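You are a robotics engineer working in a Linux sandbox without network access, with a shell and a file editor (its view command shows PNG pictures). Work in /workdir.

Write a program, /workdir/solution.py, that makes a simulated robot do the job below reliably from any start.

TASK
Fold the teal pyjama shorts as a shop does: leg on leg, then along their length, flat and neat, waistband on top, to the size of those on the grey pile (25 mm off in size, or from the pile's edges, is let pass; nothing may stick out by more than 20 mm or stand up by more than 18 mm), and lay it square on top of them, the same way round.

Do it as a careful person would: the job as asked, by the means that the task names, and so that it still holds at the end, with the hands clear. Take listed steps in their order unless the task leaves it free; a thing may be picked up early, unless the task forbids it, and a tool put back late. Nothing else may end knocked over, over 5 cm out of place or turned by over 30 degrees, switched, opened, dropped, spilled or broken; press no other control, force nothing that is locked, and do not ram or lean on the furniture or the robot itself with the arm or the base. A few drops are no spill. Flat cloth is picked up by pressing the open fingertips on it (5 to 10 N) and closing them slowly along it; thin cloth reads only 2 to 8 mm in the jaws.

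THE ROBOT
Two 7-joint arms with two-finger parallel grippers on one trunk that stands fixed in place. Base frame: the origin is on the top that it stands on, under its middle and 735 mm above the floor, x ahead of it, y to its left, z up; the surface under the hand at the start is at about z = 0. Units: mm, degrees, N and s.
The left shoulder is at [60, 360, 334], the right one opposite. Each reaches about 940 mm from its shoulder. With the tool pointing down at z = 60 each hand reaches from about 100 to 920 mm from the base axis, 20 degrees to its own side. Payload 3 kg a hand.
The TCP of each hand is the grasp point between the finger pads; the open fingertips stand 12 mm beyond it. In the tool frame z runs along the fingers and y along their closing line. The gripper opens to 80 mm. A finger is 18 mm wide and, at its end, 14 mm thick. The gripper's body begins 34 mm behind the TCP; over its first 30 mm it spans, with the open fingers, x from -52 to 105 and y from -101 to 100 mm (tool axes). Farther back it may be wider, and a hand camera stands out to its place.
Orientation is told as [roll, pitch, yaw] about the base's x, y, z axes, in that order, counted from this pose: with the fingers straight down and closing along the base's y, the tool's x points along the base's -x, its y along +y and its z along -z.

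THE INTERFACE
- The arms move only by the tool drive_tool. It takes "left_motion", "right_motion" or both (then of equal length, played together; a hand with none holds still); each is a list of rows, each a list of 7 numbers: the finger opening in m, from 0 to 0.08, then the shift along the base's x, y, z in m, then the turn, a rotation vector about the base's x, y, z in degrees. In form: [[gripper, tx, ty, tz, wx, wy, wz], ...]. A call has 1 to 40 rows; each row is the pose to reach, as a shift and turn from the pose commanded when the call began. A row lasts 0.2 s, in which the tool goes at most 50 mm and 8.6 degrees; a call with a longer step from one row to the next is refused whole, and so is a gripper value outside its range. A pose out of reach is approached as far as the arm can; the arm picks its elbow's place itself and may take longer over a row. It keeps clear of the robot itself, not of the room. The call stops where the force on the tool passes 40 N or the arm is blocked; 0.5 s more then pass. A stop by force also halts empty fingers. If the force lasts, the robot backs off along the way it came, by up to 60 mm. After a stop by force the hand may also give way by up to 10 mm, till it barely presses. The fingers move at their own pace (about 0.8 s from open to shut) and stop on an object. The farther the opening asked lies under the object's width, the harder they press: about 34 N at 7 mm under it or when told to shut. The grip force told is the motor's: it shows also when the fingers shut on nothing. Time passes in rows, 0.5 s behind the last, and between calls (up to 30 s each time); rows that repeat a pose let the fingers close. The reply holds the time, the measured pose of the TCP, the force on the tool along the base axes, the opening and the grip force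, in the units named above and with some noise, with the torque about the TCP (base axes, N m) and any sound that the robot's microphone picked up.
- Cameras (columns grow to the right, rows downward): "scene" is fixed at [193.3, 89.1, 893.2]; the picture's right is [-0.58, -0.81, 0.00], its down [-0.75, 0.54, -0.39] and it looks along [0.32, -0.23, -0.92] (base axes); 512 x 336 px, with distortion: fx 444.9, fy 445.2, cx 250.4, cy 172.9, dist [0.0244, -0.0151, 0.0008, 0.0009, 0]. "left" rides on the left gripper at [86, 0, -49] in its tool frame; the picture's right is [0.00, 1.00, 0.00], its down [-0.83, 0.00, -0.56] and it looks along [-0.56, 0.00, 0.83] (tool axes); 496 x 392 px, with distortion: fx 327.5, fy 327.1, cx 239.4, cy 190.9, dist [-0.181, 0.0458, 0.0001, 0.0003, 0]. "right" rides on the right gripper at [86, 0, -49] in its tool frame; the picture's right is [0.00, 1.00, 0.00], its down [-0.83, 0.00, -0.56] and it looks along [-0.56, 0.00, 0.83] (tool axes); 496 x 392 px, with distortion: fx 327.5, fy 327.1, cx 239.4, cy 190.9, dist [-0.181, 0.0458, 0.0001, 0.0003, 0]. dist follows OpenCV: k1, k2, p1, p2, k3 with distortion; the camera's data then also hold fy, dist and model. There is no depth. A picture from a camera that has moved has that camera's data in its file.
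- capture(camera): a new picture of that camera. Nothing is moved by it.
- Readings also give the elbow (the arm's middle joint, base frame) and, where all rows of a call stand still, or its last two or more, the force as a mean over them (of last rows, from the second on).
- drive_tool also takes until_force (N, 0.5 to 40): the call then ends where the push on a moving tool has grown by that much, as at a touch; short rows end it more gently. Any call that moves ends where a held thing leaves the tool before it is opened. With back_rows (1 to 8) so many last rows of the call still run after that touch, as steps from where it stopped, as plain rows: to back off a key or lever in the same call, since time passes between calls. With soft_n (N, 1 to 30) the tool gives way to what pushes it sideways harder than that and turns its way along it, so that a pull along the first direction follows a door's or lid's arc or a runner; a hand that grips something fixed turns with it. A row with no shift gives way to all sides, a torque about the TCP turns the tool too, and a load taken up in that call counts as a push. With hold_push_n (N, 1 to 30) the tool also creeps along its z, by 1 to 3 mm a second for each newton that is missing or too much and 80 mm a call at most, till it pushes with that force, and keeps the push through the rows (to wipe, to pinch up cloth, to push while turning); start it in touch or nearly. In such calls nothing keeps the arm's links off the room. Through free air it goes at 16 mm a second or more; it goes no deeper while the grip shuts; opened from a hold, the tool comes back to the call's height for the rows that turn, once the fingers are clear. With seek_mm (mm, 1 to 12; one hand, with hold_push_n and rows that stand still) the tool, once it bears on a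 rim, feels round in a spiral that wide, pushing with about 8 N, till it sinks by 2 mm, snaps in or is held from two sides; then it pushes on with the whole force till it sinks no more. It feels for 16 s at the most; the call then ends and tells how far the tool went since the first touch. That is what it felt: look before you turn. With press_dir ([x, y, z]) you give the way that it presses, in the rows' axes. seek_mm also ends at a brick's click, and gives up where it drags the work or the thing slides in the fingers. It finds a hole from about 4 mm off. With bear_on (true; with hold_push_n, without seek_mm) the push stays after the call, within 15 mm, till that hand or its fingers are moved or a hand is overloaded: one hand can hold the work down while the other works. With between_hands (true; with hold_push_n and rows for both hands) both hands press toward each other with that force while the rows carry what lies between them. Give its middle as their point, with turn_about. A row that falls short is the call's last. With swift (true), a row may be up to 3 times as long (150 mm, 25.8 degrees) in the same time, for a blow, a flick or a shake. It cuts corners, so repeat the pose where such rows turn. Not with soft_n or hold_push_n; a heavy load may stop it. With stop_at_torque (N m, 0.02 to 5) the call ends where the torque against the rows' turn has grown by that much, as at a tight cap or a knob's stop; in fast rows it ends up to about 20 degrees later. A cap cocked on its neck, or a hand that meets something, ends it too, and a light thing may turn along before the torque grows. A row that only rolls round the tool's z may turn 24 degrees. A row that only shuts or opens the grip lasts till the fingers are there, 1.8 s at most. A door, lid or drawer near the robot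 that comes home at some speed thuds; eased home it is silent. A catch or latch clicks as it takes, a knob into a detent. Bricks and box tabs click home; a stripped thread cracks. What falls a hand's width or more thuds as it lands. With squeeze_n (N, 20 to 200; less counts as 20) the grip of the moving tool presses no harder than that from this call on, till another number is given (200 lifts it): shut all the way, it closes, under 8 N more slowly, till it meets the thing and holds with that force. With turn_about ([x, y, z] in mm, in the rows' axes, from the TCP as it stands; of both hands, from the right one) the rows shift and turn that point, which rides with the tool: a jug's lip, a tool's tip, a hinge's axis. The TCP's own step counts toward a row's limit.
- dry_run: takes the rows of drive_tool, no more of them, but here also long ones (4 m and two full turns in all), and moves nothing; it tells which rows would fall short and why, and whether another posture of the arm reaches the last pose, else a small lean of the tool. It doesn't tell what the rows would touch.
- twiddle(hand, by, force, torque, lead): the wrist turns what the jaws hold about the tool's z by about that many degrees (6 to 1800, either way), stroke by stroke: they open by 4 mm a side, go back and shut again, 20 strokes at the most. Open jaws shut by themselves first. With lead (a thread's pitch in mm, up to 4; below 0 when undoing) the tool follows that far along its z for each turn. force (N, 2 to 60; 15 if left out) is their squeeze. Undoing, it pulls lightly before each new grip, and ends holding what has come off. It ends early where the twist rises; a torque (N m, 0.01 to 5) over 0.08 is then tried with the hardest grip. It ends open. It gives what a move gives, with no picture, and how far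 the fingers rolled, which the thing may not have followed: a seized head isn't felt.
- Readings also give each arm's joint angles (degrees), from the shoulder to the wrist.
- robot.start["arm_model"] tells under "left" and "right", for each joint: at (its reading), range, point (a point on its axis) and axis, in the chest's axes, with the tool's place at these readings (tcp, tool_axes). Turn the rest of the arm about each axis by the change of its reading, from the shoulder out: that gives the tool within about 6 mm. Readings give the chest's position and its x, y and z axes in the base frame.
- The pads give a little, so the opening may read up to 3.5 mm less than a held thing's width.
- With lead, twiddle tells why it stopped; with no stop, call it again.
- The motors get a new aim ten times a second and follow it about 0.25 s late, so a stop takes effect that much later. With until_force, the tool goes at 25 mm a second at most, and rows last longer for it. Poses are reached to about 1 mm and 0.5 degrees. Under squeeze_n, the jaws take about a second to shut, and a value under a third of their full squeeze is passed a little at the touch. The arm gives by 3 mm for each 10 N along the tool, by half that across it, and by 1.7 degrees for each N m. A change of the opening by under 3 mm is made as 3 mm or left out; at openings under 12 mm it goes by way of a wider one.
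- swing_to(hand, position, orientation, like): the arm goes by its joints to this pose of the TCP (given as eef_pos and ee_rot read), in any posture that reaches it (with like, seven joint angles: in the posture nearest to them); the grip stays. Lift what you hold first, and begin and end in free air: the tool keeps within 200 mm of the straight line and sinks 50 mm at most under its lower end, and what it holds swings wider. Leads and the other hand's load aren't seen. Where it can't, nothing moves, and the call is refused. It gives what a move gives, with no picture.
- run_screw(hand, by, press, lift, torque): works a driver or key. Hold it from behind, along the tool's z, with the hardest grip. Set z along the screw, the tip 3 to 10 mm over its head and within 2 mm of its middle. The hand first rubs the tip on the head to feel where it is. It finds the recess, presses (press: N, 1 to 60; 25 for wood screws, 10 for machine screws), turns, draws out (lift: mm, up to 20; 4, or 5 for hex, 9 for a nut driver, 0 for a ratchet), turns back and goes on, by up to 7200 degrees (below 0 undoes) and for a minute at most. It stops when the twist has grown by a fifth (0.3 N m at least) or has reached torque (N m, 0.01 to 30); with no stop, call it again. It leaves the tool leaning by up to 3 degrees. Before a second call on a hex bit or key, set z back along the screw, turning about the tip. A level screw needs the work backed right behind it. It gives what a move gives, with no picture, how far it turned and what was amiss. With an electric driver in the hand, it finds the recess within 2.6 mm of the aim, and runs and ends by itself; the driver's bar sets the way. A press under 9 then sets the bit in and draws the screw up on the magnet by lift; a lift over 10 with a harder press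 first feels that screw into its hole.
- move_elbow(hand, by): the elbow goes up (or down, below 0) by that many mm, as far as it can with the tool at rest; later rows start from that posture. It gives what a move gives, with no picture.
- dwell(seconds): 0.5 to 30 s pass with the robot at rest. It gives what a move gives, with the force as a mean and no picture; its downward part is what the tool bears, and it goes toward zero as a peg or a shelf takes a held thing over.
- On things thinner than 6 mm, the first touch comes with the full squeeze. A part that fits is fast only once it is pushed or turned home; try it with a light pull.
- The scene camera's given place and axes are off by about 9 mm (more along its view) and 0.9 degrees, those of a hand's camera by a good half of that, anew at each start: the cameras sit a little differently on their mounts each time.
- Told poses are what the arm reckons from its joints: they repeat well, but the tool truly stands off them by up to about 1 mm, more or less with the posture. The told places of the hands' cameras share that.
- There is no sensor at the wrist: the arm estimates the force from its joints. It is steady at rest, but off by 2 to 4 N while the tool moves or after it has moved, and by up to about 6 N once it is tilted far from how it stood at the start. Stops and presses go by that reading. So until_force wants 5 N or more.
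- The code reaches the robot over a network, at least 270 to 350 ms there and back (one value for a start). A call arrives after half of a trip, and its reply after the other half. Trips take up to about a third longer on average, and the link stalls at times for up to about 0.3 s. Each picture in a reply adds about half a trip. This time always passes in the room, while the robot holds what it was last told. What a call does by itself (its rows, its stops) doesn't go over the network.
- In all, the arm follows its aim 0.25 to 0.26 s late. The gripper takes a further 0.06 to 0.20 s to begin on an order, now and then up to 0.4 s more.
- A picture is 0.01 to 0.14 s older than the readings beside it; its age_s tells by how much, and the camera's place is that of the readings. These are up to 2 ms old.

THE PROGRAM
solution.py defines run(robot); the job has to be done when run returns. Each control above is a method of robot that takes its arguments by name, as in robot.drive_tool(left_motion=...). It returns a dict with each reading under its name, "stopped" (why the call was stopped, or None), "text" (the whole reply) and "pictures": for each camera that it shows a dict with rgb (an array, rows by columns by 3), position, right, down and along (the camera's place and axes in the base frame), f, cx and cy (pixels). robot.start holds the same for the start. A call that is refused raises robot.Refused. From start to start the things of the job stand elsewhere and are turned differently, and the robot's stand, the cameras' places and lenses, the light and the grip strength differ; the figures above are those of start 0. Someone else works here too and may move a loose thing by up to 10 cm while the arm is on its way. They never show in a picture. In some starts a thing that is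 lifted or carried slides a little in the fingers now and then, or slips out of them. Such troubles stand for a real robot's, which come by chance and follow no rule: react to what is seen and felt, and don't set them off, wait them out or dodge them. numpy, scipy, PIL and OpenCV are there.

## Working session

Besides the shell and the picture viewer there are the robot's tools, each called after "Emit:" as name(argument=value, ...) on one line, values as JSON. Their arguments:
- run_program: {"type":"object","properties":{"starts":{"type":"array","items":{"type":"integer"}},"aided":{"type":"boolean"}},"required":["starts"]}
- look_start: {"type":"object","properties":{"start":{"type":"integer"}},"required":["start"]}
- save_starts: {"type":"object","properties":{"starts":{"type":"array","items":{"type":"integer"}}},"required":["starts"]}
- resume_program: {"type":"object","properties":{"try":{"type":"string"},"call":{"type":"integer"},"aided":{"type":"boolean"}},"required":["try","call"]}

Start 0 reads:
clock: 0.0
left_eef_pos: [664.1, 179.7, 276.0]
left_ee_rot: [0.0, 0.0, 0.0]
left_contact_force: [0.0, 0.0, 0.0]
left_moment: [0.0, 0.0, 0.0]
left_width: 80.0
left_gripper_force: 0.1
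left_joint angles: [12.0, 17.1, 5.1, 104.3, -1.7, 58.7, 17.7]
left_elbow: [226.0, 317.1, 611.8]
right_eef_pos: [522.7, -241.0, 347.0]
right_ee_rot: [0.0, 0.1, 0.1]
right_contact_force: [0.0, 0.0, 0.0]
right_moment: [0.0, 0.0, 0.0]
right_width: 80.0
right_gripper_force: 0.1
right_joint angles: [9.0, -12.6, 5.2, 130.4, 1.3, 62.2, 13.4]
right_elbow: [69.9, -351.1, 660.0]
chest position: [-0.0, 0.1, 334.0]
chest axes: [[1.0, 0.0, 0.0], [0.0, 1.0, 0.0], [0.0, 0.0, 1.0]]
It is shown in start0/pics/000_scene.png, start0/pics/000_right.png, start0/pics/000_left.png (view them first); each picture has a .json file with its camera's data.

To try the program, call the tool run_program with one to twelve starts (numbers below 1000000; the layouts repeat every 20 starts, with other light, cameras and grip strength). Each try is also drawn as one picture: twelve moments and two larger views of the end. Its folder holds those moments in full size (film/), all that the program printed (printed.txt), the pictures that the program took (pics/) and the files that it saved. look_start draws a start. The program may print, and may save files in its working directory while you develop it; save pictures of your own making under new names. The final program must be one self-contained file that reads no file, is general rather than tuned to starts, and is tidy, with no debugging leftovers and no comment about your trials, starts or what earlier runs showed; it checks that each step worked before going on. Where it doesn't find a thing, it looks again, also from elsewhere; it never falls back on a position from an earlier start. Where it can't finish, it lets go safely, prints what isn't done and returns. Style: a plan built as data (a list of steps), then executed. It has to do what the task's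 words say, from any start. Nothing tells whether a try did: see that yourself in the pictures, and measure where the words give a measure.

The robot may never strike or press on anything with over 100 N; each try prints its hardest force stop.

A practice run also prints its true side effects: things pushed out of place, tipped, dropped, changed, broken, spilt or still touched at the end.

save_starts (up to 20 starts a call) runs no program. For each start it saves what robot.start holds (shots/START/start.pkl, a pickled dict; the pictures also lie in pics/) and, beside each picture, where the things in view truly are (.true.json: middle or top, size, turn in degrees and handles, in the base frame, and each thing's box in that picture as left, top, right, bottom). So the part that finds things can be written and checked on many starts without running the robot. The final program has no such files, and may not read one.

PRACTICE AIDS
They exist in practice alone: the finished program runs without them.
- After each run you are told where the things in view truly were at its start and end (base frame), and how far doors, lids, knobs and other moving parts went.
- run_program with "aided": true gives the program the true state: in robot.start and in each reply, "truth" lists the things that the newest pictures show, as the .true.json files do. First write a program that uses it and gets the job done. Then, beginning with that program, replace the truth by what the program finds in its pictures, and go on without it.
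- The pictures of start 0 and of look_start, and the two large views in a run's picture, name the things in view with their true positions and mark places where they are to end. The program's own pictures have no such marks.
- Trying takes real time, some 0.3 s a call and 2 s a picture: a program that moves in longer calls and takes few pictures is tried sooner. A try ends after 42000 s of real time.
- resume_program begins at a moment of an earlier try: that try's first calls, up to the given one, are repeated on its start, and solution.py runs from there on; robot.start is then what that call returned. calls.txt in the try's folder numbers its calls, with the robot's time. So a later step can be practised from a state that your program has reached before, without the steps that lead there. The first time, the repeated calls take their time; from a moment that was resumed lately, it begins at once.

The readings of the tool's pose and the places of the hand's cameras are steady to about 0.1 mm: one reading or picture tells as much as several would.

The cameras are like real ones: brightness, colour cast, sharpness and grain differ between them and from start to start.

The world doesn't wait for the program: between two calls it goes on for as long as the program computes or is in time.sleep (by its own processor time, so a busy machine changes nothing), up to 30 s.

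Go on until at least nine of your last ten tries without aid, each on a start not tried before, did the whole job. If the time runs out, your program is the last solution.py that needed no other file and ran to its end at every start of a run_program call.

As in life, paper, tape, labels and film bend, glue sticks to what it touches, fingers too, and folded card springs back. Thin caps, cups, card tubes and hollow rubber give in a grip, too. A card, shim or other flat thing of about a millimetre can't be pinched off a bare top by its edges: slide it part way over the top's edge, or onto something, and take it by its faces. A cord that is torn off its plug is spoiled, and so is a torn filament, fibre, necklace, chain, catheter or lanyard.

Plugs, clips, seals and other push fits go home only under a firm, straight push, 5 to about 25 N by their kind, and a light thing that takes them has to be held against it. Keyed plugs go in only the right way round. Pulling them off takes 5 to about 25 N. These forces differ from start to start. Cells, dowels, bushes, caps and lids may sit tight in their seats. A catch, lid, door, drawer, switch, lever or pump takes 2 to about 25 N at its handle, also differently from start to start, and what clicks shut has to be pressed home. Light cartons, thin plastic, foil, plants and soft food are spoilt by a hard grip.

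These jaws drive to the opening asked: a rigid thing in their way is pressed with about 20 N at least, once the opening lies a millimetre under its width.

```bash
cd /workdir; ls -laR . | head -50; cat start0/pics/*.json; nproc; free -g; python3 -c "import cv2,scipy,numpy;print(cv2.__version__,scipy.__version__,numpy.__version__)"; pip list 2>/dev/null
```

```text
.:
total 16
drwxr-xr-x  4 agent agent 4096 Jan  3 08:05 .
drwxr-xr-x 22 root  root  4096 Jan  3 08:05 ..
drwxr-xr-x  2 agent agent 4096 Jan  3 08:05 pics
drwxr-xr-x  3 agent agent 4096 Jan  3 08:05 start0

./pics:
total 8
drwxr-xr-x 2 agent agent 4096 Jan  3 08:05 .
drwxr-xr-x 4 agent agent 4096 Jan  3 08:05 ..

./start0:
total 12
drwxr-xr-x 3 agent agent 4096 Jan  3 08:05 .
drwxr-xr-x 4 agent agent 4096 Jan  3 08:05 ..
drwxr-xr-x 2 agent agent 4096 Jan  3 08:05 pics

./start0/pics:
total 668
drwxr-xr-x 2 agent agent   4096 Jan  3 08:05 .
drwxr-xr-x 3 agent agent   4096 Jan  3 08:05 ..
-rw-r--r-- 1 agent agent    269 Jan  1  1970 000_left.json
-rw-r--r-- 1 agent agent 237157 Jan  1  1970 000_left.png
-rw-r--r-- 1 agent agent    270 Jan  1  1970 000_right.json
-rw-r--r-- 1 agent agent 196553 Jan  1  1970 000_right.png
-rw-r--r-- 1 agent agent    273 Jan  1  1970 000_scene.json
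-rw-r--r-- 1 agent agent 226822 Jan  1  1970 000_scene.png
{"position": [577.7, 179.8, 325.0], "right": [-0.0006, 1.0, 0.0004], "down": [0.8271, 0.0003, 0.5621], "along": [0.5621, 0.0007, -0.8271], "f": 327.5, "cx": 239.4, "cy": 190.9, "fy": 327.1, "dist": [-0.181, 0.0458, 0.0001, 0.0003, 0], "model": "radial", "age_s": 0.047}{"position": [436.2, -239.9, 395.4], "right": [-0.0012, 1.0, 0.0005], "down": [0.8279, 0.0008, 0.5608], "along": [0.5608, 0.0011, -0.8279], "f": 327.5, "cx": 239.4, "cy": 190.9, "fy": 327.1, "dist": [-0.181, 0.0458, 0.0001, 0.0003, 0], "model": "radial", "age_s": 0.024}{"position": [193.3, 89.1, 893.2], "right": [-0.5832, -0.8123, 0.0], "down": [-0.7464, 0.5359, -0.3946], "along": [0.3205, -0.2301, -0.9189], "f": 444.9, "cx": 250.4, "cy": 172.9, "fy": 445.2, "dist": [0.0244, -0.0151, 0.0008, 0.0009, 0], "model": "radial", "age_s": 0.022}2
               total        used        free      shared  buff/cache   available
Mem:               3           0           3           0           0           3
Swap:              0           0           0
4.12.0 1.16.1 2.3.5
```

View /workdir/start0/pics/000_scene.png

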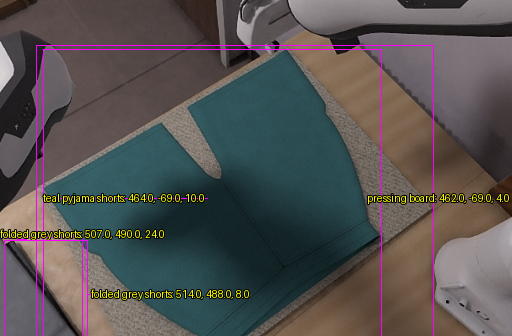

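View /workdir/start0/pics/000_right.png

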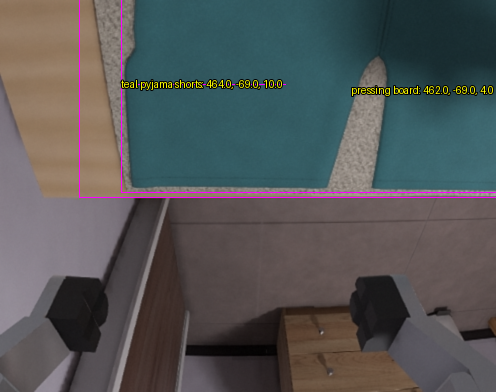

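View /workdir/start0/pics/000_left.png

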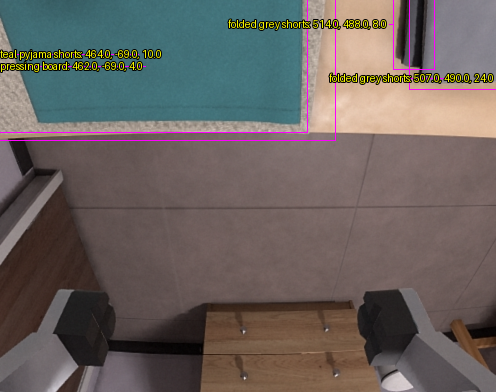

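Emit:
save_starts(starts=[0,1,2,3,4,5,6,7,8,9,10,11,12,13,14,15,16,17,18,19])

```text
shots/0: start.pkl, pics/000_scene.true.json, pics/000_right.true.json, pics/000_left.true.json
shots/1: start.pkl, pics/000_scene.true.json, pics/000_right.true.json, pics/000_left.true.json
shots/2: start.pkl, pics/000_scene.true.json, pics/000_right.true.json, pics/000_left.true.json
shots/3: start.pkl, pics/000_scene.true.json, pics/000_right.true.json, pics/000_left.true.json
shots/4: start.pkl, pics/000_scene.true.json, pics/000_right.true.json, pics/000_left.true.json
shots/5: start.pkl, pics/000_scene.true.json, pics/000_right.true.json, pics/000_left.true.json
shots/6: start.pkl, pics/000_scene.true.json, pics/000_right.true.json, pics/000_left.true.json
shots/7: start.pkl, pics/000_scene.true.json, pics/000_right.true.json, pics/000_left.true.json
shots/8: start.pkl, pics/000_scene.true.json, pics/000_right.true.json, pics/000_left.true.json
shots/9: start.pkl, pics/000_scene.true.json, pics/000_right.true.json, pics/000_left.true.json
shots/10: start.pkl, pics/000_scene.true.json, pics/000_right.true.json, pics/000_left.true.json
shots/11: start.pkl, pics/000_scene.true.json, pics/000_right.true.json, pics/000_left.true.json
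shots/12: start.pkl, pics/000_scene.true.json, pics/000_right.true.json, pics/000_left.true.json
shots/13: start.pkl, pics/000_scene.true.json, pics/000_right.true.json, pics/000_left.true.json
shots/14: start.pkl, pics/000_scene.true.json, pics/000_right.true.json, pics/000_left.true.json
shots/15: start.pkl, pics/000_scene.true.json, pics/000_right.true.json, pics/000_left.true.json
shots/16: start.pkl, pics/000_scene.true.json, pics/000_right.true.json, pics/000_left.true.json
shots/17: start.pkl, pics/000_scene.true.json, pics/000_right.true.json, pics/000_left.true.json
shots/18: start.pkl, pics/000_scene.true.json, pics/000_right.true.json, pics/000_left.true.json
shots/19: start.pkl, pics/000_scene.true.json, pics/000_right.true.json, pics/000_left.true.json
```

Emit:
look_start(start=0)

```text
clock: 0.0
left_eef_pos: [664.1, 179.7, 276.0]
left_ee_rot: [0.0, 0.0, 0.0]
left_contact_force: [0.0, 0.0, 0.0]
left_moment: [0.0, 0.0, 0.0]
left_width: 80.0
left_gripper_force: 0.1
left_joint angles: [12.0, 17.1, 5.1, 104.3, -1.7, 58.7, 17.7]
left_elbow: [226.0, 317.1, 611.8]
right_eef_pos: [522.7, -241.0, 347.0]
right_ee_rot: [0.0, 0.1, 0.1]
right_contact_force: [0.0, 0.0, 0.0]
right_moment: [0.0, 0.0, 0.0]
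right_width: 80.0
right_gripper_force: 0.1
right_joint angles: [9.0, -12.6, 5.2, 130.4, 1.3, 62.2, 13.4]
right_elbow: [69.9, -351.1, 660.0]
chest position: [-0.0, 0.1, 334.0]
chest axes: [[1.0, 0.0, 0.0], [0.0, 1.0, 0.0], [0.0, 0.0, 1.0]]
pictures: runs/002_start0/pics/000_scene.png, runs/002_start0/pics/000_right.png, runs/002_start0/pics/000_left.png
```

```bash
cd /workdir; cat shots/0/pics/*.true.json; echo; python3 -c "
import pickle
s=pickle.load(open('shots/0/start.pkl','rb'))
for k,v in s.items():
    if k!='pictures': print(k,v)
for k,v in s['pictures'].items(): print(k,{a:b for a,b in v.items() if a!='rgb'})
"
python3 -c "
import cv2,numpy as np
for j in range(2):
  ims=[cv2.imread(f'shots/{i}/pics/000_scene.png') for i in range(10*j,10*j+10)]
  print([i.shape for i in ims])
  ims=[cv2.putText(cv2.resize(m,(512,336)),str(i+10*j),(5,25),0,1,(0,255,255),2) for i,m in enumerate(ims)]
  ims+=[ims[0]*0]*2
  cv2.imwrite(f'pics/sc{j}.png',np.vstack([np.hstack(ims[r*3:r*3+3]) for r in range(4)]))
"
```

```text
{"time_s": 0.0, "things": [{"name": "teal pyjama shorts", "centre": [464.0, -69.0, 10.0], "corners": [[708.0, 244.0, 13.0], [227.0, 135.0, 14.0], [219.0, -258.0, 18.0], [696.0, -391.0, 13.0]], "top_z": 25.0, "own_corners": [[696.0, -391.0, 13.0], [708.0, 244.0, 13.0], [227.0, 135.0, 14.0], [219.0, -258.0, 18.0]], "lies_open": 1.0, "neck": [222.0, -64.0, 9.0], "box": [-30, -29, 307, 132]}, {"name": "pressing board", "centre": [462.0, -69.0, 4.0], "size": [660.0, 510.0, 7.0], "yaw": 89.0, "tilt": 0, "foot_top_z": [0.0, 7.0], "box": [-30, -27, 335, 140]}, {"name": "folded grey shorts", "centre": [507.0, 490.0, 24.0], "size": [317.0, 278.0, 16.0], "yaw": 97.0, "tilt": 0, "foot_top_z": [16.0, 32.0], "box": [409, -20, 506, 89]}, {"name": "folded grey shorts", "centre":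 [514.0, 488.0, 8.0], "size": [317.0, 278.0, 16.0], "yaw": 95.0, "tilt": 0, "foot_top_z": [-3.0, 18.0], "box": [393, -22, 434, 69]}]}{"time_s": 0.0, "things": [{"name": "teal pyjama shorts", "centre": [464.0, -69.0, 10.0], "corners": [[708.0, 244.0, 13.0], [227.0, 135.0, 14.0], [219.0, -258.0, 18.0], [696.0, -391.0, 13.0]], "top_z": 25.0, "own_corners": [[696.0, -391.0, 13.0], [708.0, 244.0, 13.0], [227.0, 135.0, 14.0], [219.0, -258.0, 18.0]], "lies_open": 1.0, "neck": [222.0, -64.0, 9.0], "box": [121, -26, 510, 192]}, {"name": "pressing board", "centre": [462.0, -69.0, 4.0], "size": [660.0, 510.0, 7.0], "yaw": 89.0, "tilt": 0, "foot_top_z": [0.0, 7.0], "box": [79, -22, 510, 197]}, {"name": "folded grey shorts", "centre": [507.0, 490.0, 24.0], "size": [317.0, 278.0, 16.0], "yaw": 97.0, "tilt": 0, "foot_top_z": [16.0, 32.0]}, {"name": "folded grey shorts", "centre": [514.0, 488.0, 8.0], "size": [317.0, 278.0, 16.0], "yaw": 95.0, "tilt": 0, "foot_top_z": [-3.0, 18.0]}]}{"time_s": 0.0, "things": [{"name": "teal pyjama shorts", "centre": [464.0, -69.0, 10.0], "corners": [[708.0, 244.0, 13.0], [227.0, 135.0, 14.0], [219.0, -258.0, 18.0], [696.0, -391.0, 13.0]], "top_z": 25.0, "own_corners": [[696.0, -391.0, 13.0], [708.0, 244.0, 13.0], [227.0, 135.0, 14.0], [219.0, -258.0, 18.0]], "lies_open": 1.0, "neck": [222.0, -64.0, 9.0], "box": [43, 49, 381, 348]}, {"name": "pressing board", "centre": [462.0, -69.0, 4.0], "size": [660.0, 510.0, 7.0], "yaw": 89.0, "tilt": 0, "foot_top_z": [0.0, 7.0], "box": [36, 45, 433, 348]}, {"name": "folded grey shorts", "centre": [507.0, 490.0, 24.0], "size": [317.0, 278.0, 16.0], "yaw": 97.0, "tilt": 0, "foot_top_z": [16.0, 32.0], "box": [-18, 237, 82, 348]}, {"name": "folded grey shorts", "centre": [514.0, 488.0, 8.0], "size": [317.0, 278.0, 16.0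], "yaw": 95.0, "tilt": 0, "foot_top_z": [-3.0, 18.0], "box": [4, 240, 87, 348]}]}
stopped None
text clock: 0.0
left_eef_pos: [664.1, 179.7, 276.0]
left_ee_rot: [0.0, 0.0, 0.0]
left_contact_force: [0.0, 0.0, 0.0]
left_moment: [0.0, 0.0, 0.0]
left_width: 80.0
left_gripper_force: 0.1
left_joint angles: [12.0, 17.1, 5.1, 104.3, -1.7, 58.7, 17.7]
left_elbow: [226.0, 317.1, 611.8]
right_eef_pos: [522.7, -241.0, 347.0]
right_ee_rot: [0.0, 0.1, 0.1]
right_contact_force: [0.0, 0.0, 0.0]
right_moment: [0.0, 0.0, 0.0]
right_width: 80.0
right_gripper_force: 0.1
right_joint angles: [9.0, -12.6, 5.2, 130.4, 1.3, 62.2, 13.4]
right_elbow: [69.9, -351.1, 660.0]
chest position: [-0.0, 0.1, 334.0]
chest axes: [[1.0, 0.0, 0.0], [0.0, 1.0, 0.0], [0.0, 0.0, 1.0]]
clock 0.0
left_eef_pos [664.1, 179.7, 276.0]
left_ee_rot [0.0, 0.0, 0.0]
left_contact_force [0.0, 0.0, 0.0]
left_moment [0.0, 0.0, 0.0]
left_width 80.0
left_gripper_force 0.1
left_joint angles [12.0, 17.1, 5.1, 104.3, -1.7, 58.7, 17.7]
left_elbow [226.0, 317.1, 611.8]
right_eef_pos [522.7, -241.0, 347.0]
right_ee_rot [0.0, 0.1, 0.1]
right_contact_force [0.0, 0.0, 0.0]
right_moment [0.0, 0.0, 0.0]
right_width 80.0
right_gripper_force 0.1
right_joint angles [9.0, -12.6, 5.2, 130.4, 1.3, 62.2, 13.4]
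right_elbow [69.9, -351.1, 660.0]
chest position [-0.0, 0.1, 334.0]
chest axes [[1.0, 0.0, 0.0], [0.0, 1.0, 0.0], [0.0, 0.0, 1.0]]
arm_model {'left': {'at': [12.02, 17.09, 5.05, 104.27, -1.73, 58.7, 17.74], 'range': [[-164.0, 164.0], [-99.0, 99.0], [-164.0, 164.0], [6.0, 174.0], [-164.0, 164.0], [-33.0, 179.0], [-209.0, 119.0]], 'point': [[60.0, 360.0, 0.0], [60.0, 360.0, 0.0], [150.8, 340.7, 302.1], [226.1, 317.2, 277.9], [580.2, 206.5, 149.0], [580.2, 206.5, 149.0], [664.1, 179.6, 42.1]], 'axis': [[0.0, 0.0, -1.0], [0.2082, 0.9781, 0.0], [-0.2874, 0.0612, -0.9558], [0.2897, 0.9568, -0.0259], [-0.814, 0.2605, 0.5192], [0.3048, 0.9524, -0.0001], [-0.0003, 0.0002, 1.0]], 'slides': [False, False, False, False, False, False, False], 'tcp': [664.1, 179.6, -57.9], 'tool_axes': [[-1.0, 0.0, -0.0003], [0.0, 1.0, -0.0002], [0.0003, -0.0002, -1.0]]}, 'right': {'at': [8.98, -12.6, 5.19, 130.38, 1.28, 62.23, 13.38], 'range': [[-164.0, 164.0], [-99.0, 99.0], [-164.0, 164.0], [6.0, 174.0], [-164.0, 164.0], [-33.0, 179.0], [-209.0, 119.0]], 'point': [[60.0, -360.0, 0.0], [60.0, -360.0, 0.0], [-8.1, -370.8, 308.4], [70.0, -350.9, 326.3], [437.3, -261.2, 220.0], [437.3, -261.2, 220.0], [522.8, -240.8, 112.9]], 'axis': [[0.0, 0.0, 1.0], [-0.156, 0.9878, 0.0], [-0.2154, -0.034, 0.9759], [-0.2425, 0.97, -0.0197], [0.8601, 0.2055, -0.4669], [-0.2324, 0.9726, 0.0001], [-0.0011, -0.0001, -1.0]], 'slides': [False, False, False, False, False, False, False], 'tcp': [522.7, -240.8, 12.9], 'tool_axes': [[-1.0, -0.001, 0.0011], [-0.001, 1.0, -0.0001], [-0.0011, -0.0001, -1.0]]}}
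scene {'position': array([193.3,  89.1, 893.2]), 'right': array([-0.5832, -0.8123,  0.    ]), 'down': array([-0.7464,  0.5359, -0.3946]), 'along': array([ 0.3205, -0.2301, -0.9189]), 'f': 444.9, 'cx': 250.4, 'cy': 172.9, 'fy': 445.2, 'dist': array([ 0.0244, -0.0151,  0.0008,  0.0009,  0.    ]), 'model': 'radial', 'age_s': 0.022}
right {'position': array([ 436.2, -239.9,  395.4]), 'right': array([-1.2e-03,  1.0e+00,  5.0e-04]), 'down': array([8.279e-01, 8.000e-04, 5.608e-01]), 'along': array([ 0.5608,  0.0011, -0.8279]), 'f': 327.5, 'cx': 239.4, 'cy': 190.9, 'fy': 327.1, 'dist': array([-1.81e-01,  4.58e-02,  1.00e-04,  3.00e-04,  0.00e+00]), 'model': 'radial', 'age_s': 0.024}
left {'position': array([577.7, 179.8, 325. ]), 'right': array([-6.e-04,  1.e+00,  4.e-04]), 'down': array([8.271e-01, 3.000e-04, 5.621e-01]), 'along': array([ 5.621e-01,  7.000e-04, -8.271e-01]), 'f': 327.5, 'cx': 239.4, 'cy': 190.9, 'fy': 327.1, 'dist': array([-1.81e-01,  4.58e-02,  1.00e-04,  3.00e-04,  0.00e+00]), 'model': 'radial', 'age_s': 0.047}
[(336, 512, 3), (336, 512, 3), (336, 512, 3), (336, 512, 3), (336, 512, 3), (336, 512, 3), (336, 512, 3), (336, 512, 3), (336, 512, 3), (336, 512, 3)]
[(336, 512, 3), (336, 512, 3), (336, 512, 3), (336, 512, 3), (336, 512, 3), (336, 512, 3), (336, 512, 3), (336, 512, 3), (336, 512, 3), (336, 512, 3)]
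```

View /workdir/pics/sc0.png

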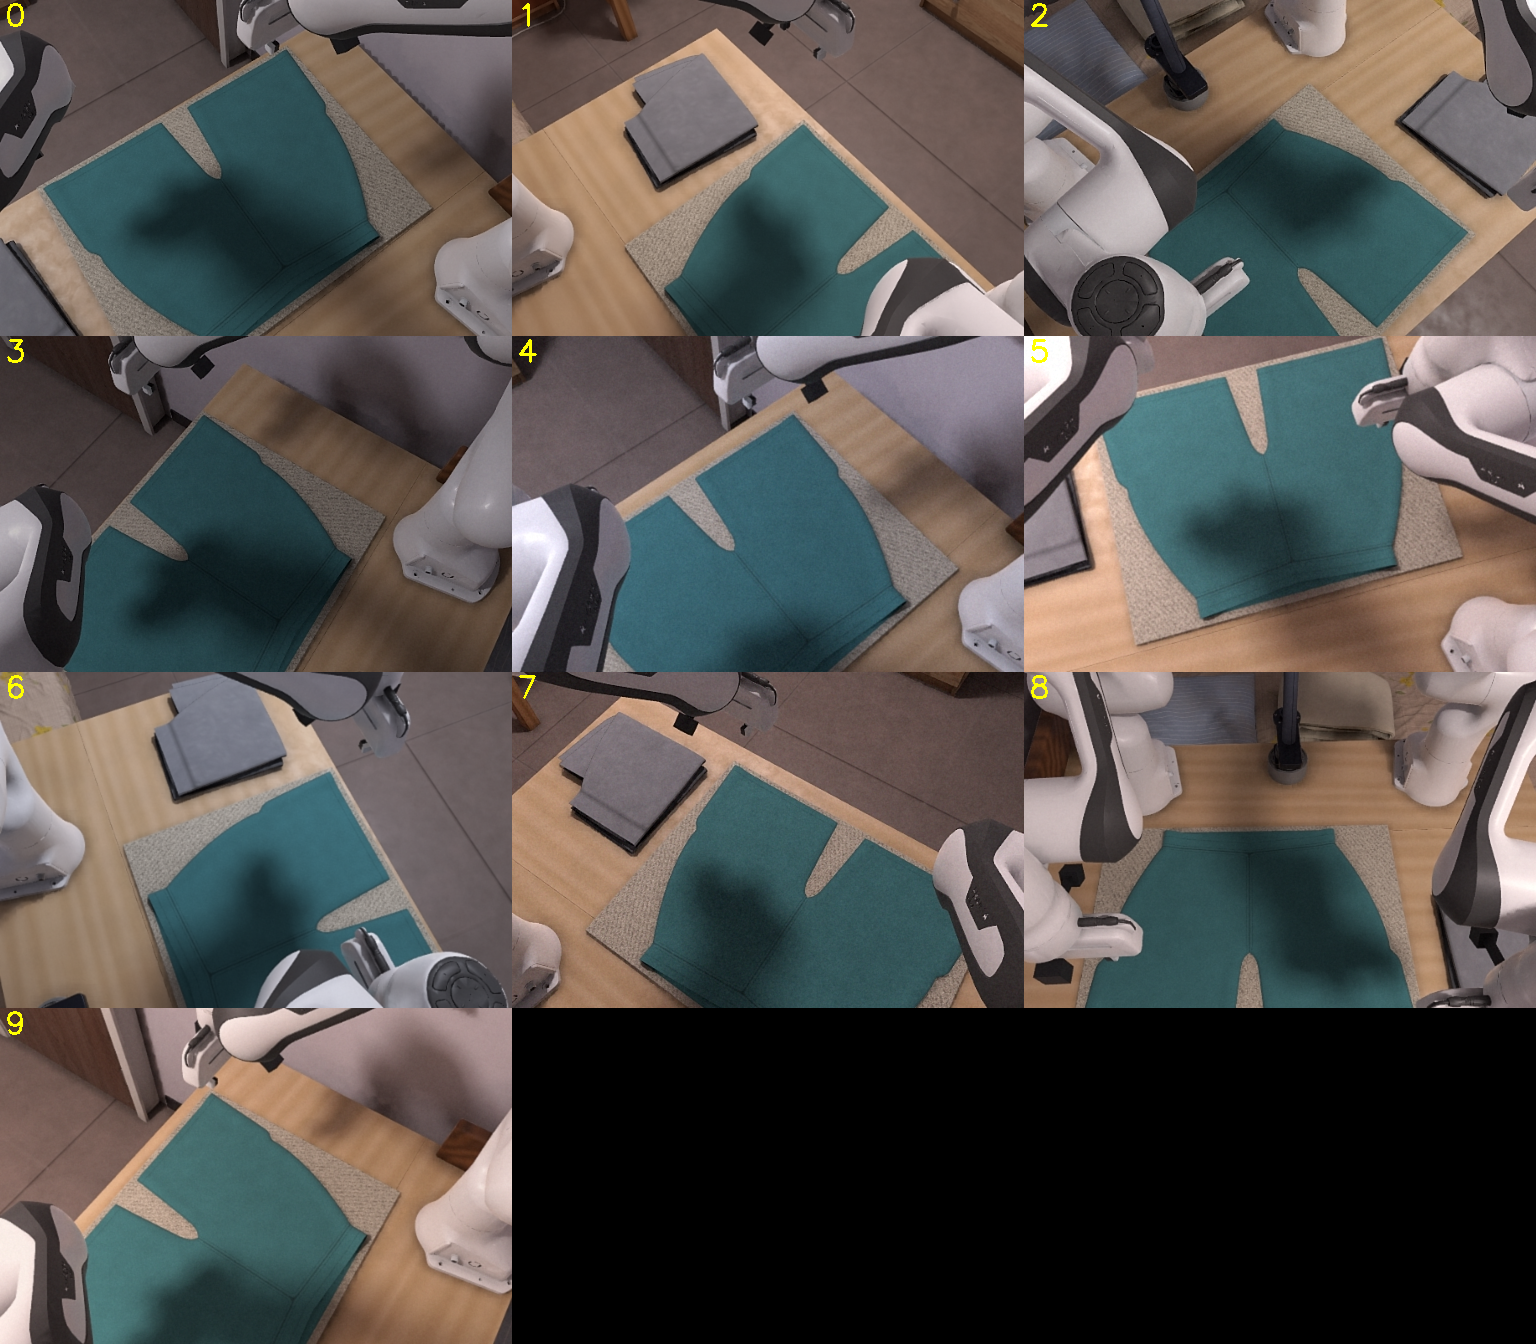

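View /workdir/pics/sc1.png

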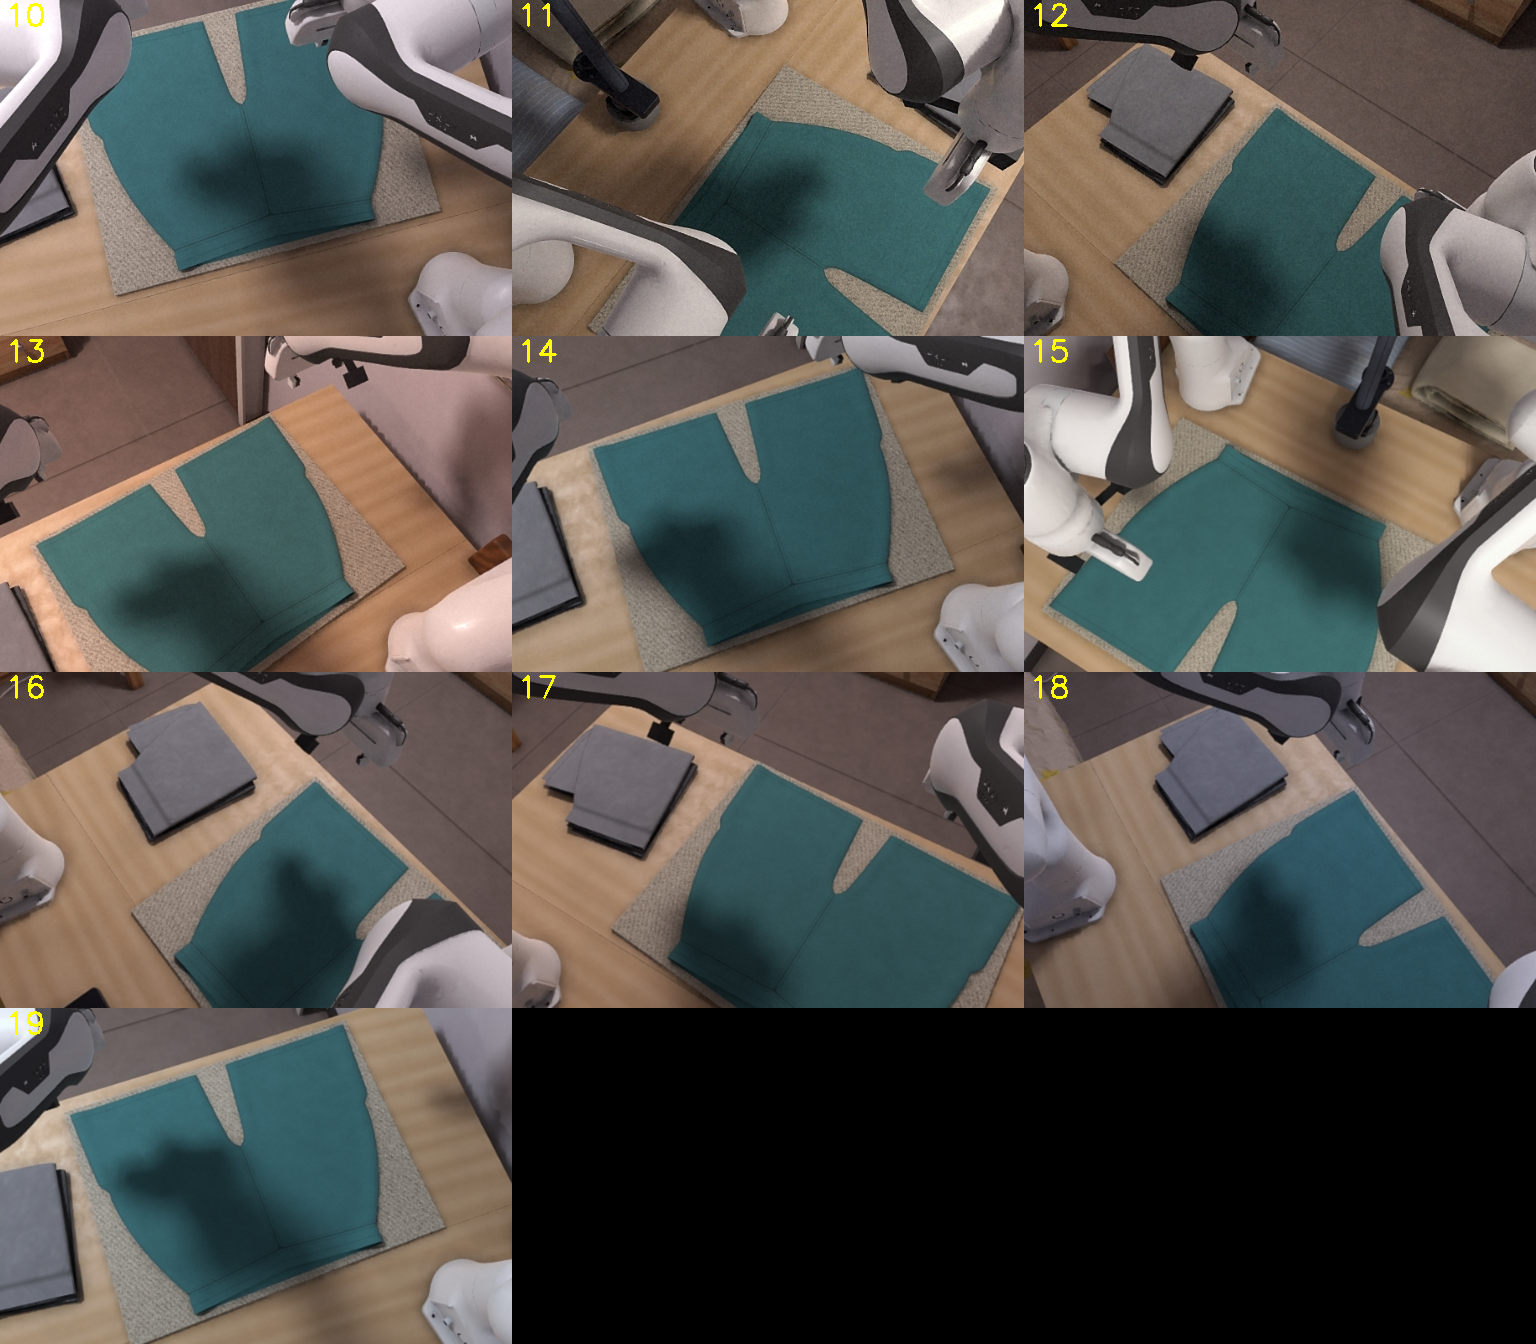

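```bash
cd /workdir; cat > lib0.py <<'E'
import pickle,json,cv2,numpy as np
def project(p,P):
    d=P-np.asarray(p['position'])
    z=d@np.asarray(p['along']); x=d@np.asarray(p['right'])/z; y=d@np.asarray(p['down'])/z
    k1,k2,p1,p2,k3=p.get('dist',[0]*5)
    r=x*x+y*y; g=1+k1*r+k2*r*r+k3*r**3
    u=x*g+2*p1*x*y+p2*(r+2*x*x); v=y*g+p1*(r+2*y*y)+2*p2*x*y
    u=u*p['f']+p['cx']; v=v*p.get('fy',p['f'])+p['cy']
    bad=(z<=0)|(r>2)
    return np.where(bad,-99,u),np.where(bad,-99,v)
def ortho(p,z,x0=100,x1=800,y0=-500,y1=750,s=1):
    X,Y=np.meshgrid(np.arange(x1,x0,-s),np.arange(y1,y0,-s),indexing='ij')
    u,v=project(p,np.stack([X,Y,X*0+z],-1))
    return cv2.remap(p['rgb'],u.astype('f4'),v.astype('f4'),cv2.INTER_CUBIC)
def load(f):
    p=json.load(open(f[:-4]+'.json')); p['rgb']=cv2.imread(f)[...,::-1].copy(); return p
E
python3 -c "
from lib0 import *
for i in range(20):
    T={}
    for c in ['scene','left','right']:
        for t in json.load(open(f'shots/{i}/pics/000_{c}.true.json'))['things']:
            T[t['name']+str(t['centre'])]=t
    s=pickle.load(open(f'shots/{i}/start.pkl','rb'))
    print(i,s['left_eef_pos'],s['right_eef_pos'],s['left_ee_rot'],s['chest position'],s['arm_model']['left']['point'][0],s['pictures']['scene']['position'])
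    for t in T.values(): print('    ',t['name'],t['centre'],t.get('size',t.get('own_corners')),t.get('yaw'),t.get('foot_top_z',t.get('top_z')))
ims=[]
for i in [1,7,12,16,17,18]:
    s=pickle.load(open(f'shots/{i}/start.pkl','rb'))
    ims.append(ortho(s['pictures']['scene'],30,280,750,250,750)[...,::-1])
cv2.imwrite('pics/a.png',np.vstack([np.hstack(ims[:3]),np.hstack(ims[3:])]))
"
```

```text
0 [664.1, 179.7, 276.0] [522.7, -241.0, 347.0] [0.0, 0.0, 0.0] [-0.0, 0.1, 334.0] [60.0, 360.0, 0.0] [193.3  89.1 893.2]
     teal pyjama shorts [464.0, -69.0, 10.0] [[696.0, -391.0, 13.0], [708.0, 244.0, 13.0], [227.0, 135.0, 14.0], [219.0, -258.0, 18.0]] None 25.0
     pressing board [462.0, -69.0, 4.0] [660.0, 510.0, 7.0] 89.0 [0.0, 7.0]
     folded grey shorts [507.0, 490.0, 24.0] [317.0, 278.0, 16.0] 97.0 [16.0, 32.0]
     folded grey shorts [514.0, 488.0, 8.0] [317.0, 278.0, 16.0] 95.0 [-3.0, 18.0]
1 [644.2, 209.1, 332.6] [466.1, -310.9, 309.0] [0.0, 0.0, 0.0] [0.0, 0.2, 333.8] [60.0, 360.0, 0.0] [ 200.2 -215.8  938.5]
     teal pyjama shorts [448.0, -98.0, 10.0] [[686.0, -416.0, 13.0], [686.0, 219.0, 13.0], [207.0, 101.0, 14.0], [207.0, -293.0, 18.0]] None 25.0
     pressing board [446.0, -98.0, 4.0] [660.0, 510.0, 7.0] 90.0 [0.0, 7.0]
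     folded grey shorts [482.0, 442.0, 24.0] [317.0, 278.0, 16.0] 85.0 [16.0, 32.0]
     folded grey shorts [489.0, 436.0, 8.0] [317.0, 278.0, 16.0] 82.0 [-3.0, 18.0]
2 [639.8, 264.4, 348.4] [486.5, -267.3, 321.2] [0.0, 0.0, -0.1] [0.1, 0.1, 334.1] [60.0, 360.0, 0.0] [ 582.3 -198.4  960.7]
     teal pyjama shorts [444.0, -61.0, 10.0] [[706.0, -359.0, 13.0], [656.0, 274.0, 13.0], [188.0, 118.0, 14.0], [219.0, -274.0, 18.0]] None 25.0
     pressing board [442.0, -61.0, 4.0] [660.0, 510.0, 7.0] 94.0 [0.0, 7.0]
     folded grey shorts [494.0, 517.0, 24.0] [317.0, 278.0, 16.0] 98.0 [16.0, 32.0]
     folded grey shorts [501.0, 514.0, 8.0] [317.0, 278.0, 16.0] 95.0 [-3.0, 18.0]
3 [600.9, 155.1, 241.4] [638.8, -248.2, 281.4] [0.0, 0.0, 0.0] [-0.0, 0.1, 334.1] [60.0, 360.0, 0.0] [211.4 117.2 906.5]
     teal pyjama shorts [416.0, -34.0, 10.0] [[656.0, -350.0, 13.0], [652.0, 284.0, 13.0], [173.0, 163.0, 14.0], [176.0, -231.0, 18.0]] None 25.0
     pressing board [414.0, -34.0, 4.0] [660.0, 510.0, 7.0] 90.0 [0.0, 7.0]
     folded grey shorts [467.0, 507.0, 24.0] [317.0, 278.0, 16.0] 98.0 [16.0, 32.0]
     folded grey shorts [473.0, 504.0, 8.0] [317.0, 278.0, 16.0] 96.0 [-3.0, 18.0]
4 [491.3, 211.7, 304.8] [558.8, -215.3, 303.1] [0.0, 0.0, 0.0] [-0.0, 0.0, 334.1] [60.0, 360.0, 0.0] [155.9 127.8 872.7]
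     teal pyjama shorts [428.0, -50.0, 10.0] [[658.0, -372.0, 13.0], [673.0, 262.0, 13.0], [191.0, 154.0, 14.0], [182.0, -239.0, 18.0]] None 25.0
     pressing board [426.0, -50.0, 4.0] [660.0, 510.0, 7.0] 89.0 [0.0, 7.0]
     folded grey shorts [517.0, 492.0, 24.0] [317.0, 278.0, 16.0] 89.0 [16.0, 32.0]
     folded grey shorts [526.0, 491.0, 8.0] [317.0, 278.0, 16.0] 86.0 [-3.0, 18.0]
5 [580.0, 201.3, 298.0] [446.0, -257.6, 244.1] [0.0, -0.1, 0.0] [-0.0, 0.2, 334.1] [60.0, 360.0, 0.0] [209.3  21.  911.5]
     teal pyjama shorts [468.0, -31.0, 10.0] [[708.0, -347.0, 13.0], [704.0, 287.0, 13.0], [226.0, 166.0, 14.0], [228.0, -227.0, 18.0]] None 25.0
     pressing board [466.0, -31.0, 4.0] [660.0, 510.0, 7.0] 90.0 [0.0, 7.0]
     folded grey shorts [514.0, 519.0, 24.0] [317.0, 278.0, 16.0] 94.0 [16.0, 32.0]
     folded grey shorts [521.0, 519.0, 8.0] [317.0, 278.0, 16.0] 92.0 [-3.0, 18.0]
6 [644.5, 216.7, 319.0] [483.8, -192.9, 248.8] [0.0, 0.0, 0.1] [-0.1, 0.1, 334.0] [60.0, 360.0, 0.0] [ 311.5 -140.1  924.5]
     teal pyjama shorts [462.0, -20.0, 10.0] [[700.0, -337.0, 13.0], [700.0, 297.0, 13.0], [220.0, 178.0, 14.0], [221.0, -215.0, 18.0]] None 25.0
     pressing board [460.0, -20.0, 4.0] [660.0, 510.0, 7.0] 90.0 [0.0, 7.0]
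     folded grey shorts [496.0, 523.0, 24.0] [317.0, 278.0, 16.0] 89.0 [16.0, 32.0]
7 [570.6, 224.2, 291.2] [512.9, -296.6, 272.8] [-0.1, 0.1, 0.0] [0.1, -0.0, 333.9] [60.0, 360.0, 0.0] [ 140.1 -145.3  905.6]
     teal pyjama shorts [422.0, -32.0, 10.0] [[659.0, -350.0, 13.0], [662.0, 285.0, 13.0], [182.0, 168.0, 14.0], [181.0, -226.0, 18.0]] None 25.0
     folded grey shorts [493.0, 493.0, 24.0] [317.0, 278.0, 16.0] 91.0 [16.0, 32.0]
     folded grey shorts [501.0, 496.0, 8.0] [317.0, 278.0, 16.0] 89.0 [-3.0, 18.0]
     pressing board [421.0, -32.0, 4.0] [660.0, 510.0, 7.0] 90.0 [0.0, 7.0]
8 [667.2, 207.7, 276.9] [555.6, -344.2, 275.3] [0.0, 0.0, 0.0] [0.0, -0.1, 333.9] [60.0, 360.0, 0.0] [759.1 -87.3 924.7]
     teal pyjama shorts [431.0, -106.0, 10.0] [[663.0, -428.0, 13.0], [676.0, 206.0, 13.0], [194.0, 97.0, 14.0], [187.0, -296.0, 18.0]] None 25.0
     folded grey shorts [518.0, 451.0, 24.0] [317.0, 278.0, 16.0] 89.0 [16.0, 32.0]
     pressing board [430.0, -106.0, 4.0] [660.0, 510.0, 7.0] 89.0 [0.0, 7.0]
     folded grey shorts [526.0, 450.0, 8.0] [317.0, 278.0, 16.0] 86.0 [-3.0, 18.0]
9 [584.4, 222.6, 250.5] [568.3, -284.2, 261.5] [0.0, 0.0, 0.0] [0.0, 0.0, 334.1] [60.0, 360.0, 0.0] [212.4 162.6 894.3]
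     teal pyjama shorts [437.0, -50.0, 10.0] [[679.0, -364.0, 13.0], [671.0, 270.0, 13.0], [193.0, 146.0, 14.0], [199.0, -248.0, 18.0]] None 25.0
     folded grey shorts [502.0, 503.0, 24.0] [317.0, 278.0, 16.0] 98.0 [16.0, 32.0]
     folded grey shorts [508.0, 500.0, 8.0] [317.0, 278.0, 16.0] 96.0 [-3.0, 18.0]
     pressing board [435.0, -50.0, 4.0] [660.0, 510.0, 7.0] 91.0 [0.0, 7.0]
10 [588.3, 155.1, 310.8] [507.9, -212.6, 292.8] [0.0, 0.0, 0.0] [-0.0, -0.2, 334.0] [60.0, 360.0, 0.0] [271.4   5.7 901.5]
     teal pyjama shorts [469.0, -49.0, 10.0] [[707.0, -367.0, 13.0], [708.0, 268.0, 13.0], [228.0, 150.0, 14.0], [228.0, -243.0, 18.0]] None 25.0
     pressing board [467.0, -49.0, 4.0] [660.0, 510.0, 7.0] 90.0 [0.0, 7.0]
     folded grey shorts [504.0, 504.0, 24.0] [317.0, 278.0, 16.0] 101.0 [16.0, 32.0]
11 [562.8, 154.5, 285.6] [496.4, -271.9, 248.2] [0.0, 0.0, 0.0] [0.0, 0.1, 334.2] [60.0, 360.0, 0.0] [ 479.4 -194.   897.2]
     teal pyjama shorts [463.0, -47.0, 10.0] [[711.0, -357.0, 13.0], [691.0, 277.0, 13.0], [215.0, 144.0, 14.0], [228.0, -250.0, 18.0]] None 25.0
     pressing board [461.0, -47.0, 4.0] [660.0, 510.0, 7.0] 92.0 [0.0, 7.0]
     folded grey shorts [517.0, 510.0, 24.0] [317.0, 278.0, 16.0] 87.0 [16.0, 32.0]
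     folded grey shorts [525.0, 507.0, 8.0] [317.0, 278.0, 16.0] 84.0 [-3.0, 18.0]
12 [561.7, 250.5, 320.3] [511.2, -228.3, 262.8] [0.0, 0.0, -0.1] [-0.1, 0.0, 334.0] [60.0, 360.0, 0.0] [ 182.7 -137.3  904.8]
     teal pyjama shorts [452.0, -59.0, 10.0] [[688.0, -378.0, 13.0], [692.0, 256.0, 13.0], [212.0, 141.0, 14.0], [210.0, -252.0, 18.0]] None 25.0
     pressing board [450.0, -59.0, 4.0] [660.0, 510.0, 7.0] 90.0 [0.0, 7.0]
     folded grey shorts [509.0, 495.0, 24.0] [317.0, 278.0, 16.0] 97.0 [16.0, 32.0]
     folded grey shorts [515.0, 493.0, 8.0] [317.0, 278.0, 16.0] 95.0 [-3.0, 18.0]
13 [609.6, 176.9, 292.9] [542.8, -370.7, 331.2] [0.0, 0.0, 0.0] [-0.1, -0.0, 334.1] [60.0, 360.0, 0.0] [111.4   9.  909.3]
     teal pyjama shorts [444.0, -90.0, 10.0] [[706.0, -388.0, 13.0], [658.0, 245.0, 13.0], [189.0, 90.0, 14.0], [219.0, -302.0, 18.0]] None 25.0
     folded grey shorts [458.0, 459.0, 24.0] [317.0, 278.0, 16.0] 95.0 [16.0, 32.0]
     folded grey shorts [465.0, 458.0, 8.0] [317.0, 278.0, 16.0] 93.0 [-3.0, 18.0]
     pressing board [443.0, -90.0, 4.0] [660.0, 510.0, 7.0] 94.0 [0.0, 7.0]
14 [613.6, 292.2, 285.2] [549.5, -270.6, 305.6] [0.0, 0.0, 0.0] [-0.2, -0.1, 334.0] [60.0, 360.0, 0.0] [199.9  44.8 952. ]
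     teal pyjama shorts [443.0, -54.0, 10.0] [[661.0, -386.0, 13.0], [700.0, 248.0, 13.0], [214.0, 159.0, 14.0], [190.0, -234.0, 18.0]] None 25.0
     folded grey shorts [532.0, 526.0, 24.0] [317.0, 278.0, 16.0] 92.0 [16.0, 32.0]
     folded grey shorts [540.0, 527.0, 8.0] [317.0, 278.0, 16.0] 90.0 [-3.0, 18.0]
     pressing board [441.0, -54.0, 4.0] [660.0, 510.0, 7.0] 86.0 [0.0, 7.0]
15 [550.3, 269.7, 333.9] [526.3, -220.4, 251.8] [0.0, 0.0, 0.0] [-0.0, -0.2, 334.3] [60.0, 360.0, 0.0] [561.2 107.2 929.4]
     teal pyjama shorts [424.0, -37.0, 10.0] [[662.0, -354.0, 13.0], [662.0, 280.0, 13.0], [182.0, 161.0, 14.0], [183.0, -232.0, 18.0]] None 25.0
     pressing board [422.0, -37.0, 4.0] [660.0, 510.0, 7.0] 90.0 [0.0, 7.0]
     folded grey shorts [483.0, 513.0, 24.0] [317.0, 278.0, 16.0] 94.0 [16.0, 32.0]
     folded grey shorts [490.0, 513.0, 8.0] [317.0, 278.0, 16.0] 92.0 [-3.0, 18.0]
16 [638.6, 77.7, 255.5] [444.7, -340.1, 316.0] [0.0, 0.0, 0.0] [-0.1, -0.1, 333.8] [60.0, 360.0, 0.0] [ 213.  -251.4  882.7]
     teal pyjama shorts [453.0, -169.0, 10.0] [[705.0, -476.0, 13.0], [677.0, 158.0, 13.0], [203.0, 18.0, 14.0], [221.0, -375.0, 18.0]] None 25.0
     pressing board [451.0, -169.0, 4.0] [660.0, 510.0, 7.0] 93.0 [0.0, 7.0]
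     folded grey shorts [456.0, 402.0, 24.0] [317.0, 278.0, 16.0] 86.0 [16.0, 32.0]
     folded grey shorts [464.0, 397.0, 8.0] [317.0, 278.0, 16.0] 83.0 [-3.0, 18.0]
17 [518.7, 227.2, 310.8] [539.2, -225.8, 340.2] [-0.1, -0.1, 0.1] [0.0, 0.1, 334.2] [60.0, 360.0, 0.0] [ 101.8 -132.3  877.3]
     teal pyjama shorts [453.0, -67.0, 10.0] [[672.0, -398.0, 13.0], [708.0, 236.0, 13.0], [223.0, 145.0, 14.0], [201.0, -248.0, 18.0]] None 25.0
     pressing board [451.0, -67.0, 4.0] [660.0, 510.0, 7.0] 87.0 [0.0, 7.0]
     folded grey shorts [490.0, 498.0, 24.0] [317.0, 278.0, 16.0] 100.0 [16.0, 32.0]
     folded grey shorts [496.0, 494.0, 8.0] [317.0, 278.0, 16.0] 97.0 [-3.0, 18.0]
18 [579.1, 231.7, 308.4] [549.7, -330.5, 330.8] [0.0, 0.0, 0.0] [0.1, -0.1, 334.1] [60.0, 360.0, 0.0] [ 241.1 -172.3  955. ]
     teal pyjama shorts [448.0, -61.0, 10.0] [[668.0, -391.0, 13.0], [704.0, 243.0, 13.0], [218.0, 151.0, 14.0], [197.0, -242.0, 18.0]] None 25.0
     folded grey shorts [448.0, 497.0, 24.0] [317.0, 278.0, 16.0] 95.0 [16.0, 32.0]
     folded grey shorts [455.0, 496.0, 8.0] [317.0, 278.0, 16.0] 92.0 [-3.0, 18.0]
     pressing board [446.0, -61.0, 4.0] [660.0, 510.0, 7.0] 87.0 [0.0, 7.0]
19 [642.3, 229.6, 246.7] [614.1, -331.4, 276.1] [0.0, 0.0, 0.0] [0.0, -0.0, 334.0] [60.0, 360.0, 0.0] [184.5  37.3 937.5]
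     teal pyjama shorts [446.0, -43.0, 10.0] [[691.0, -355.0, 13.0], [677.0, 279.0, 13.0], [201.0, 150.0, 14.0], [210.0, -243.0, 18.0]] None 25.0
     folded grey shorts [465.0, 494.0, 24.0] [317.0, 278.0, 16.0] 84.0 [16.0, 32.0]
     folded grey shorts [472.0, 488.0, 8.0] [317.0, 278.0, 16.0] 82.0 [-3.0, 18.0]
     pressing board [444.0, -43.0, 4.0] [660.0, 510.0, 7.0] 91.0 [0.0, 7.0]
```

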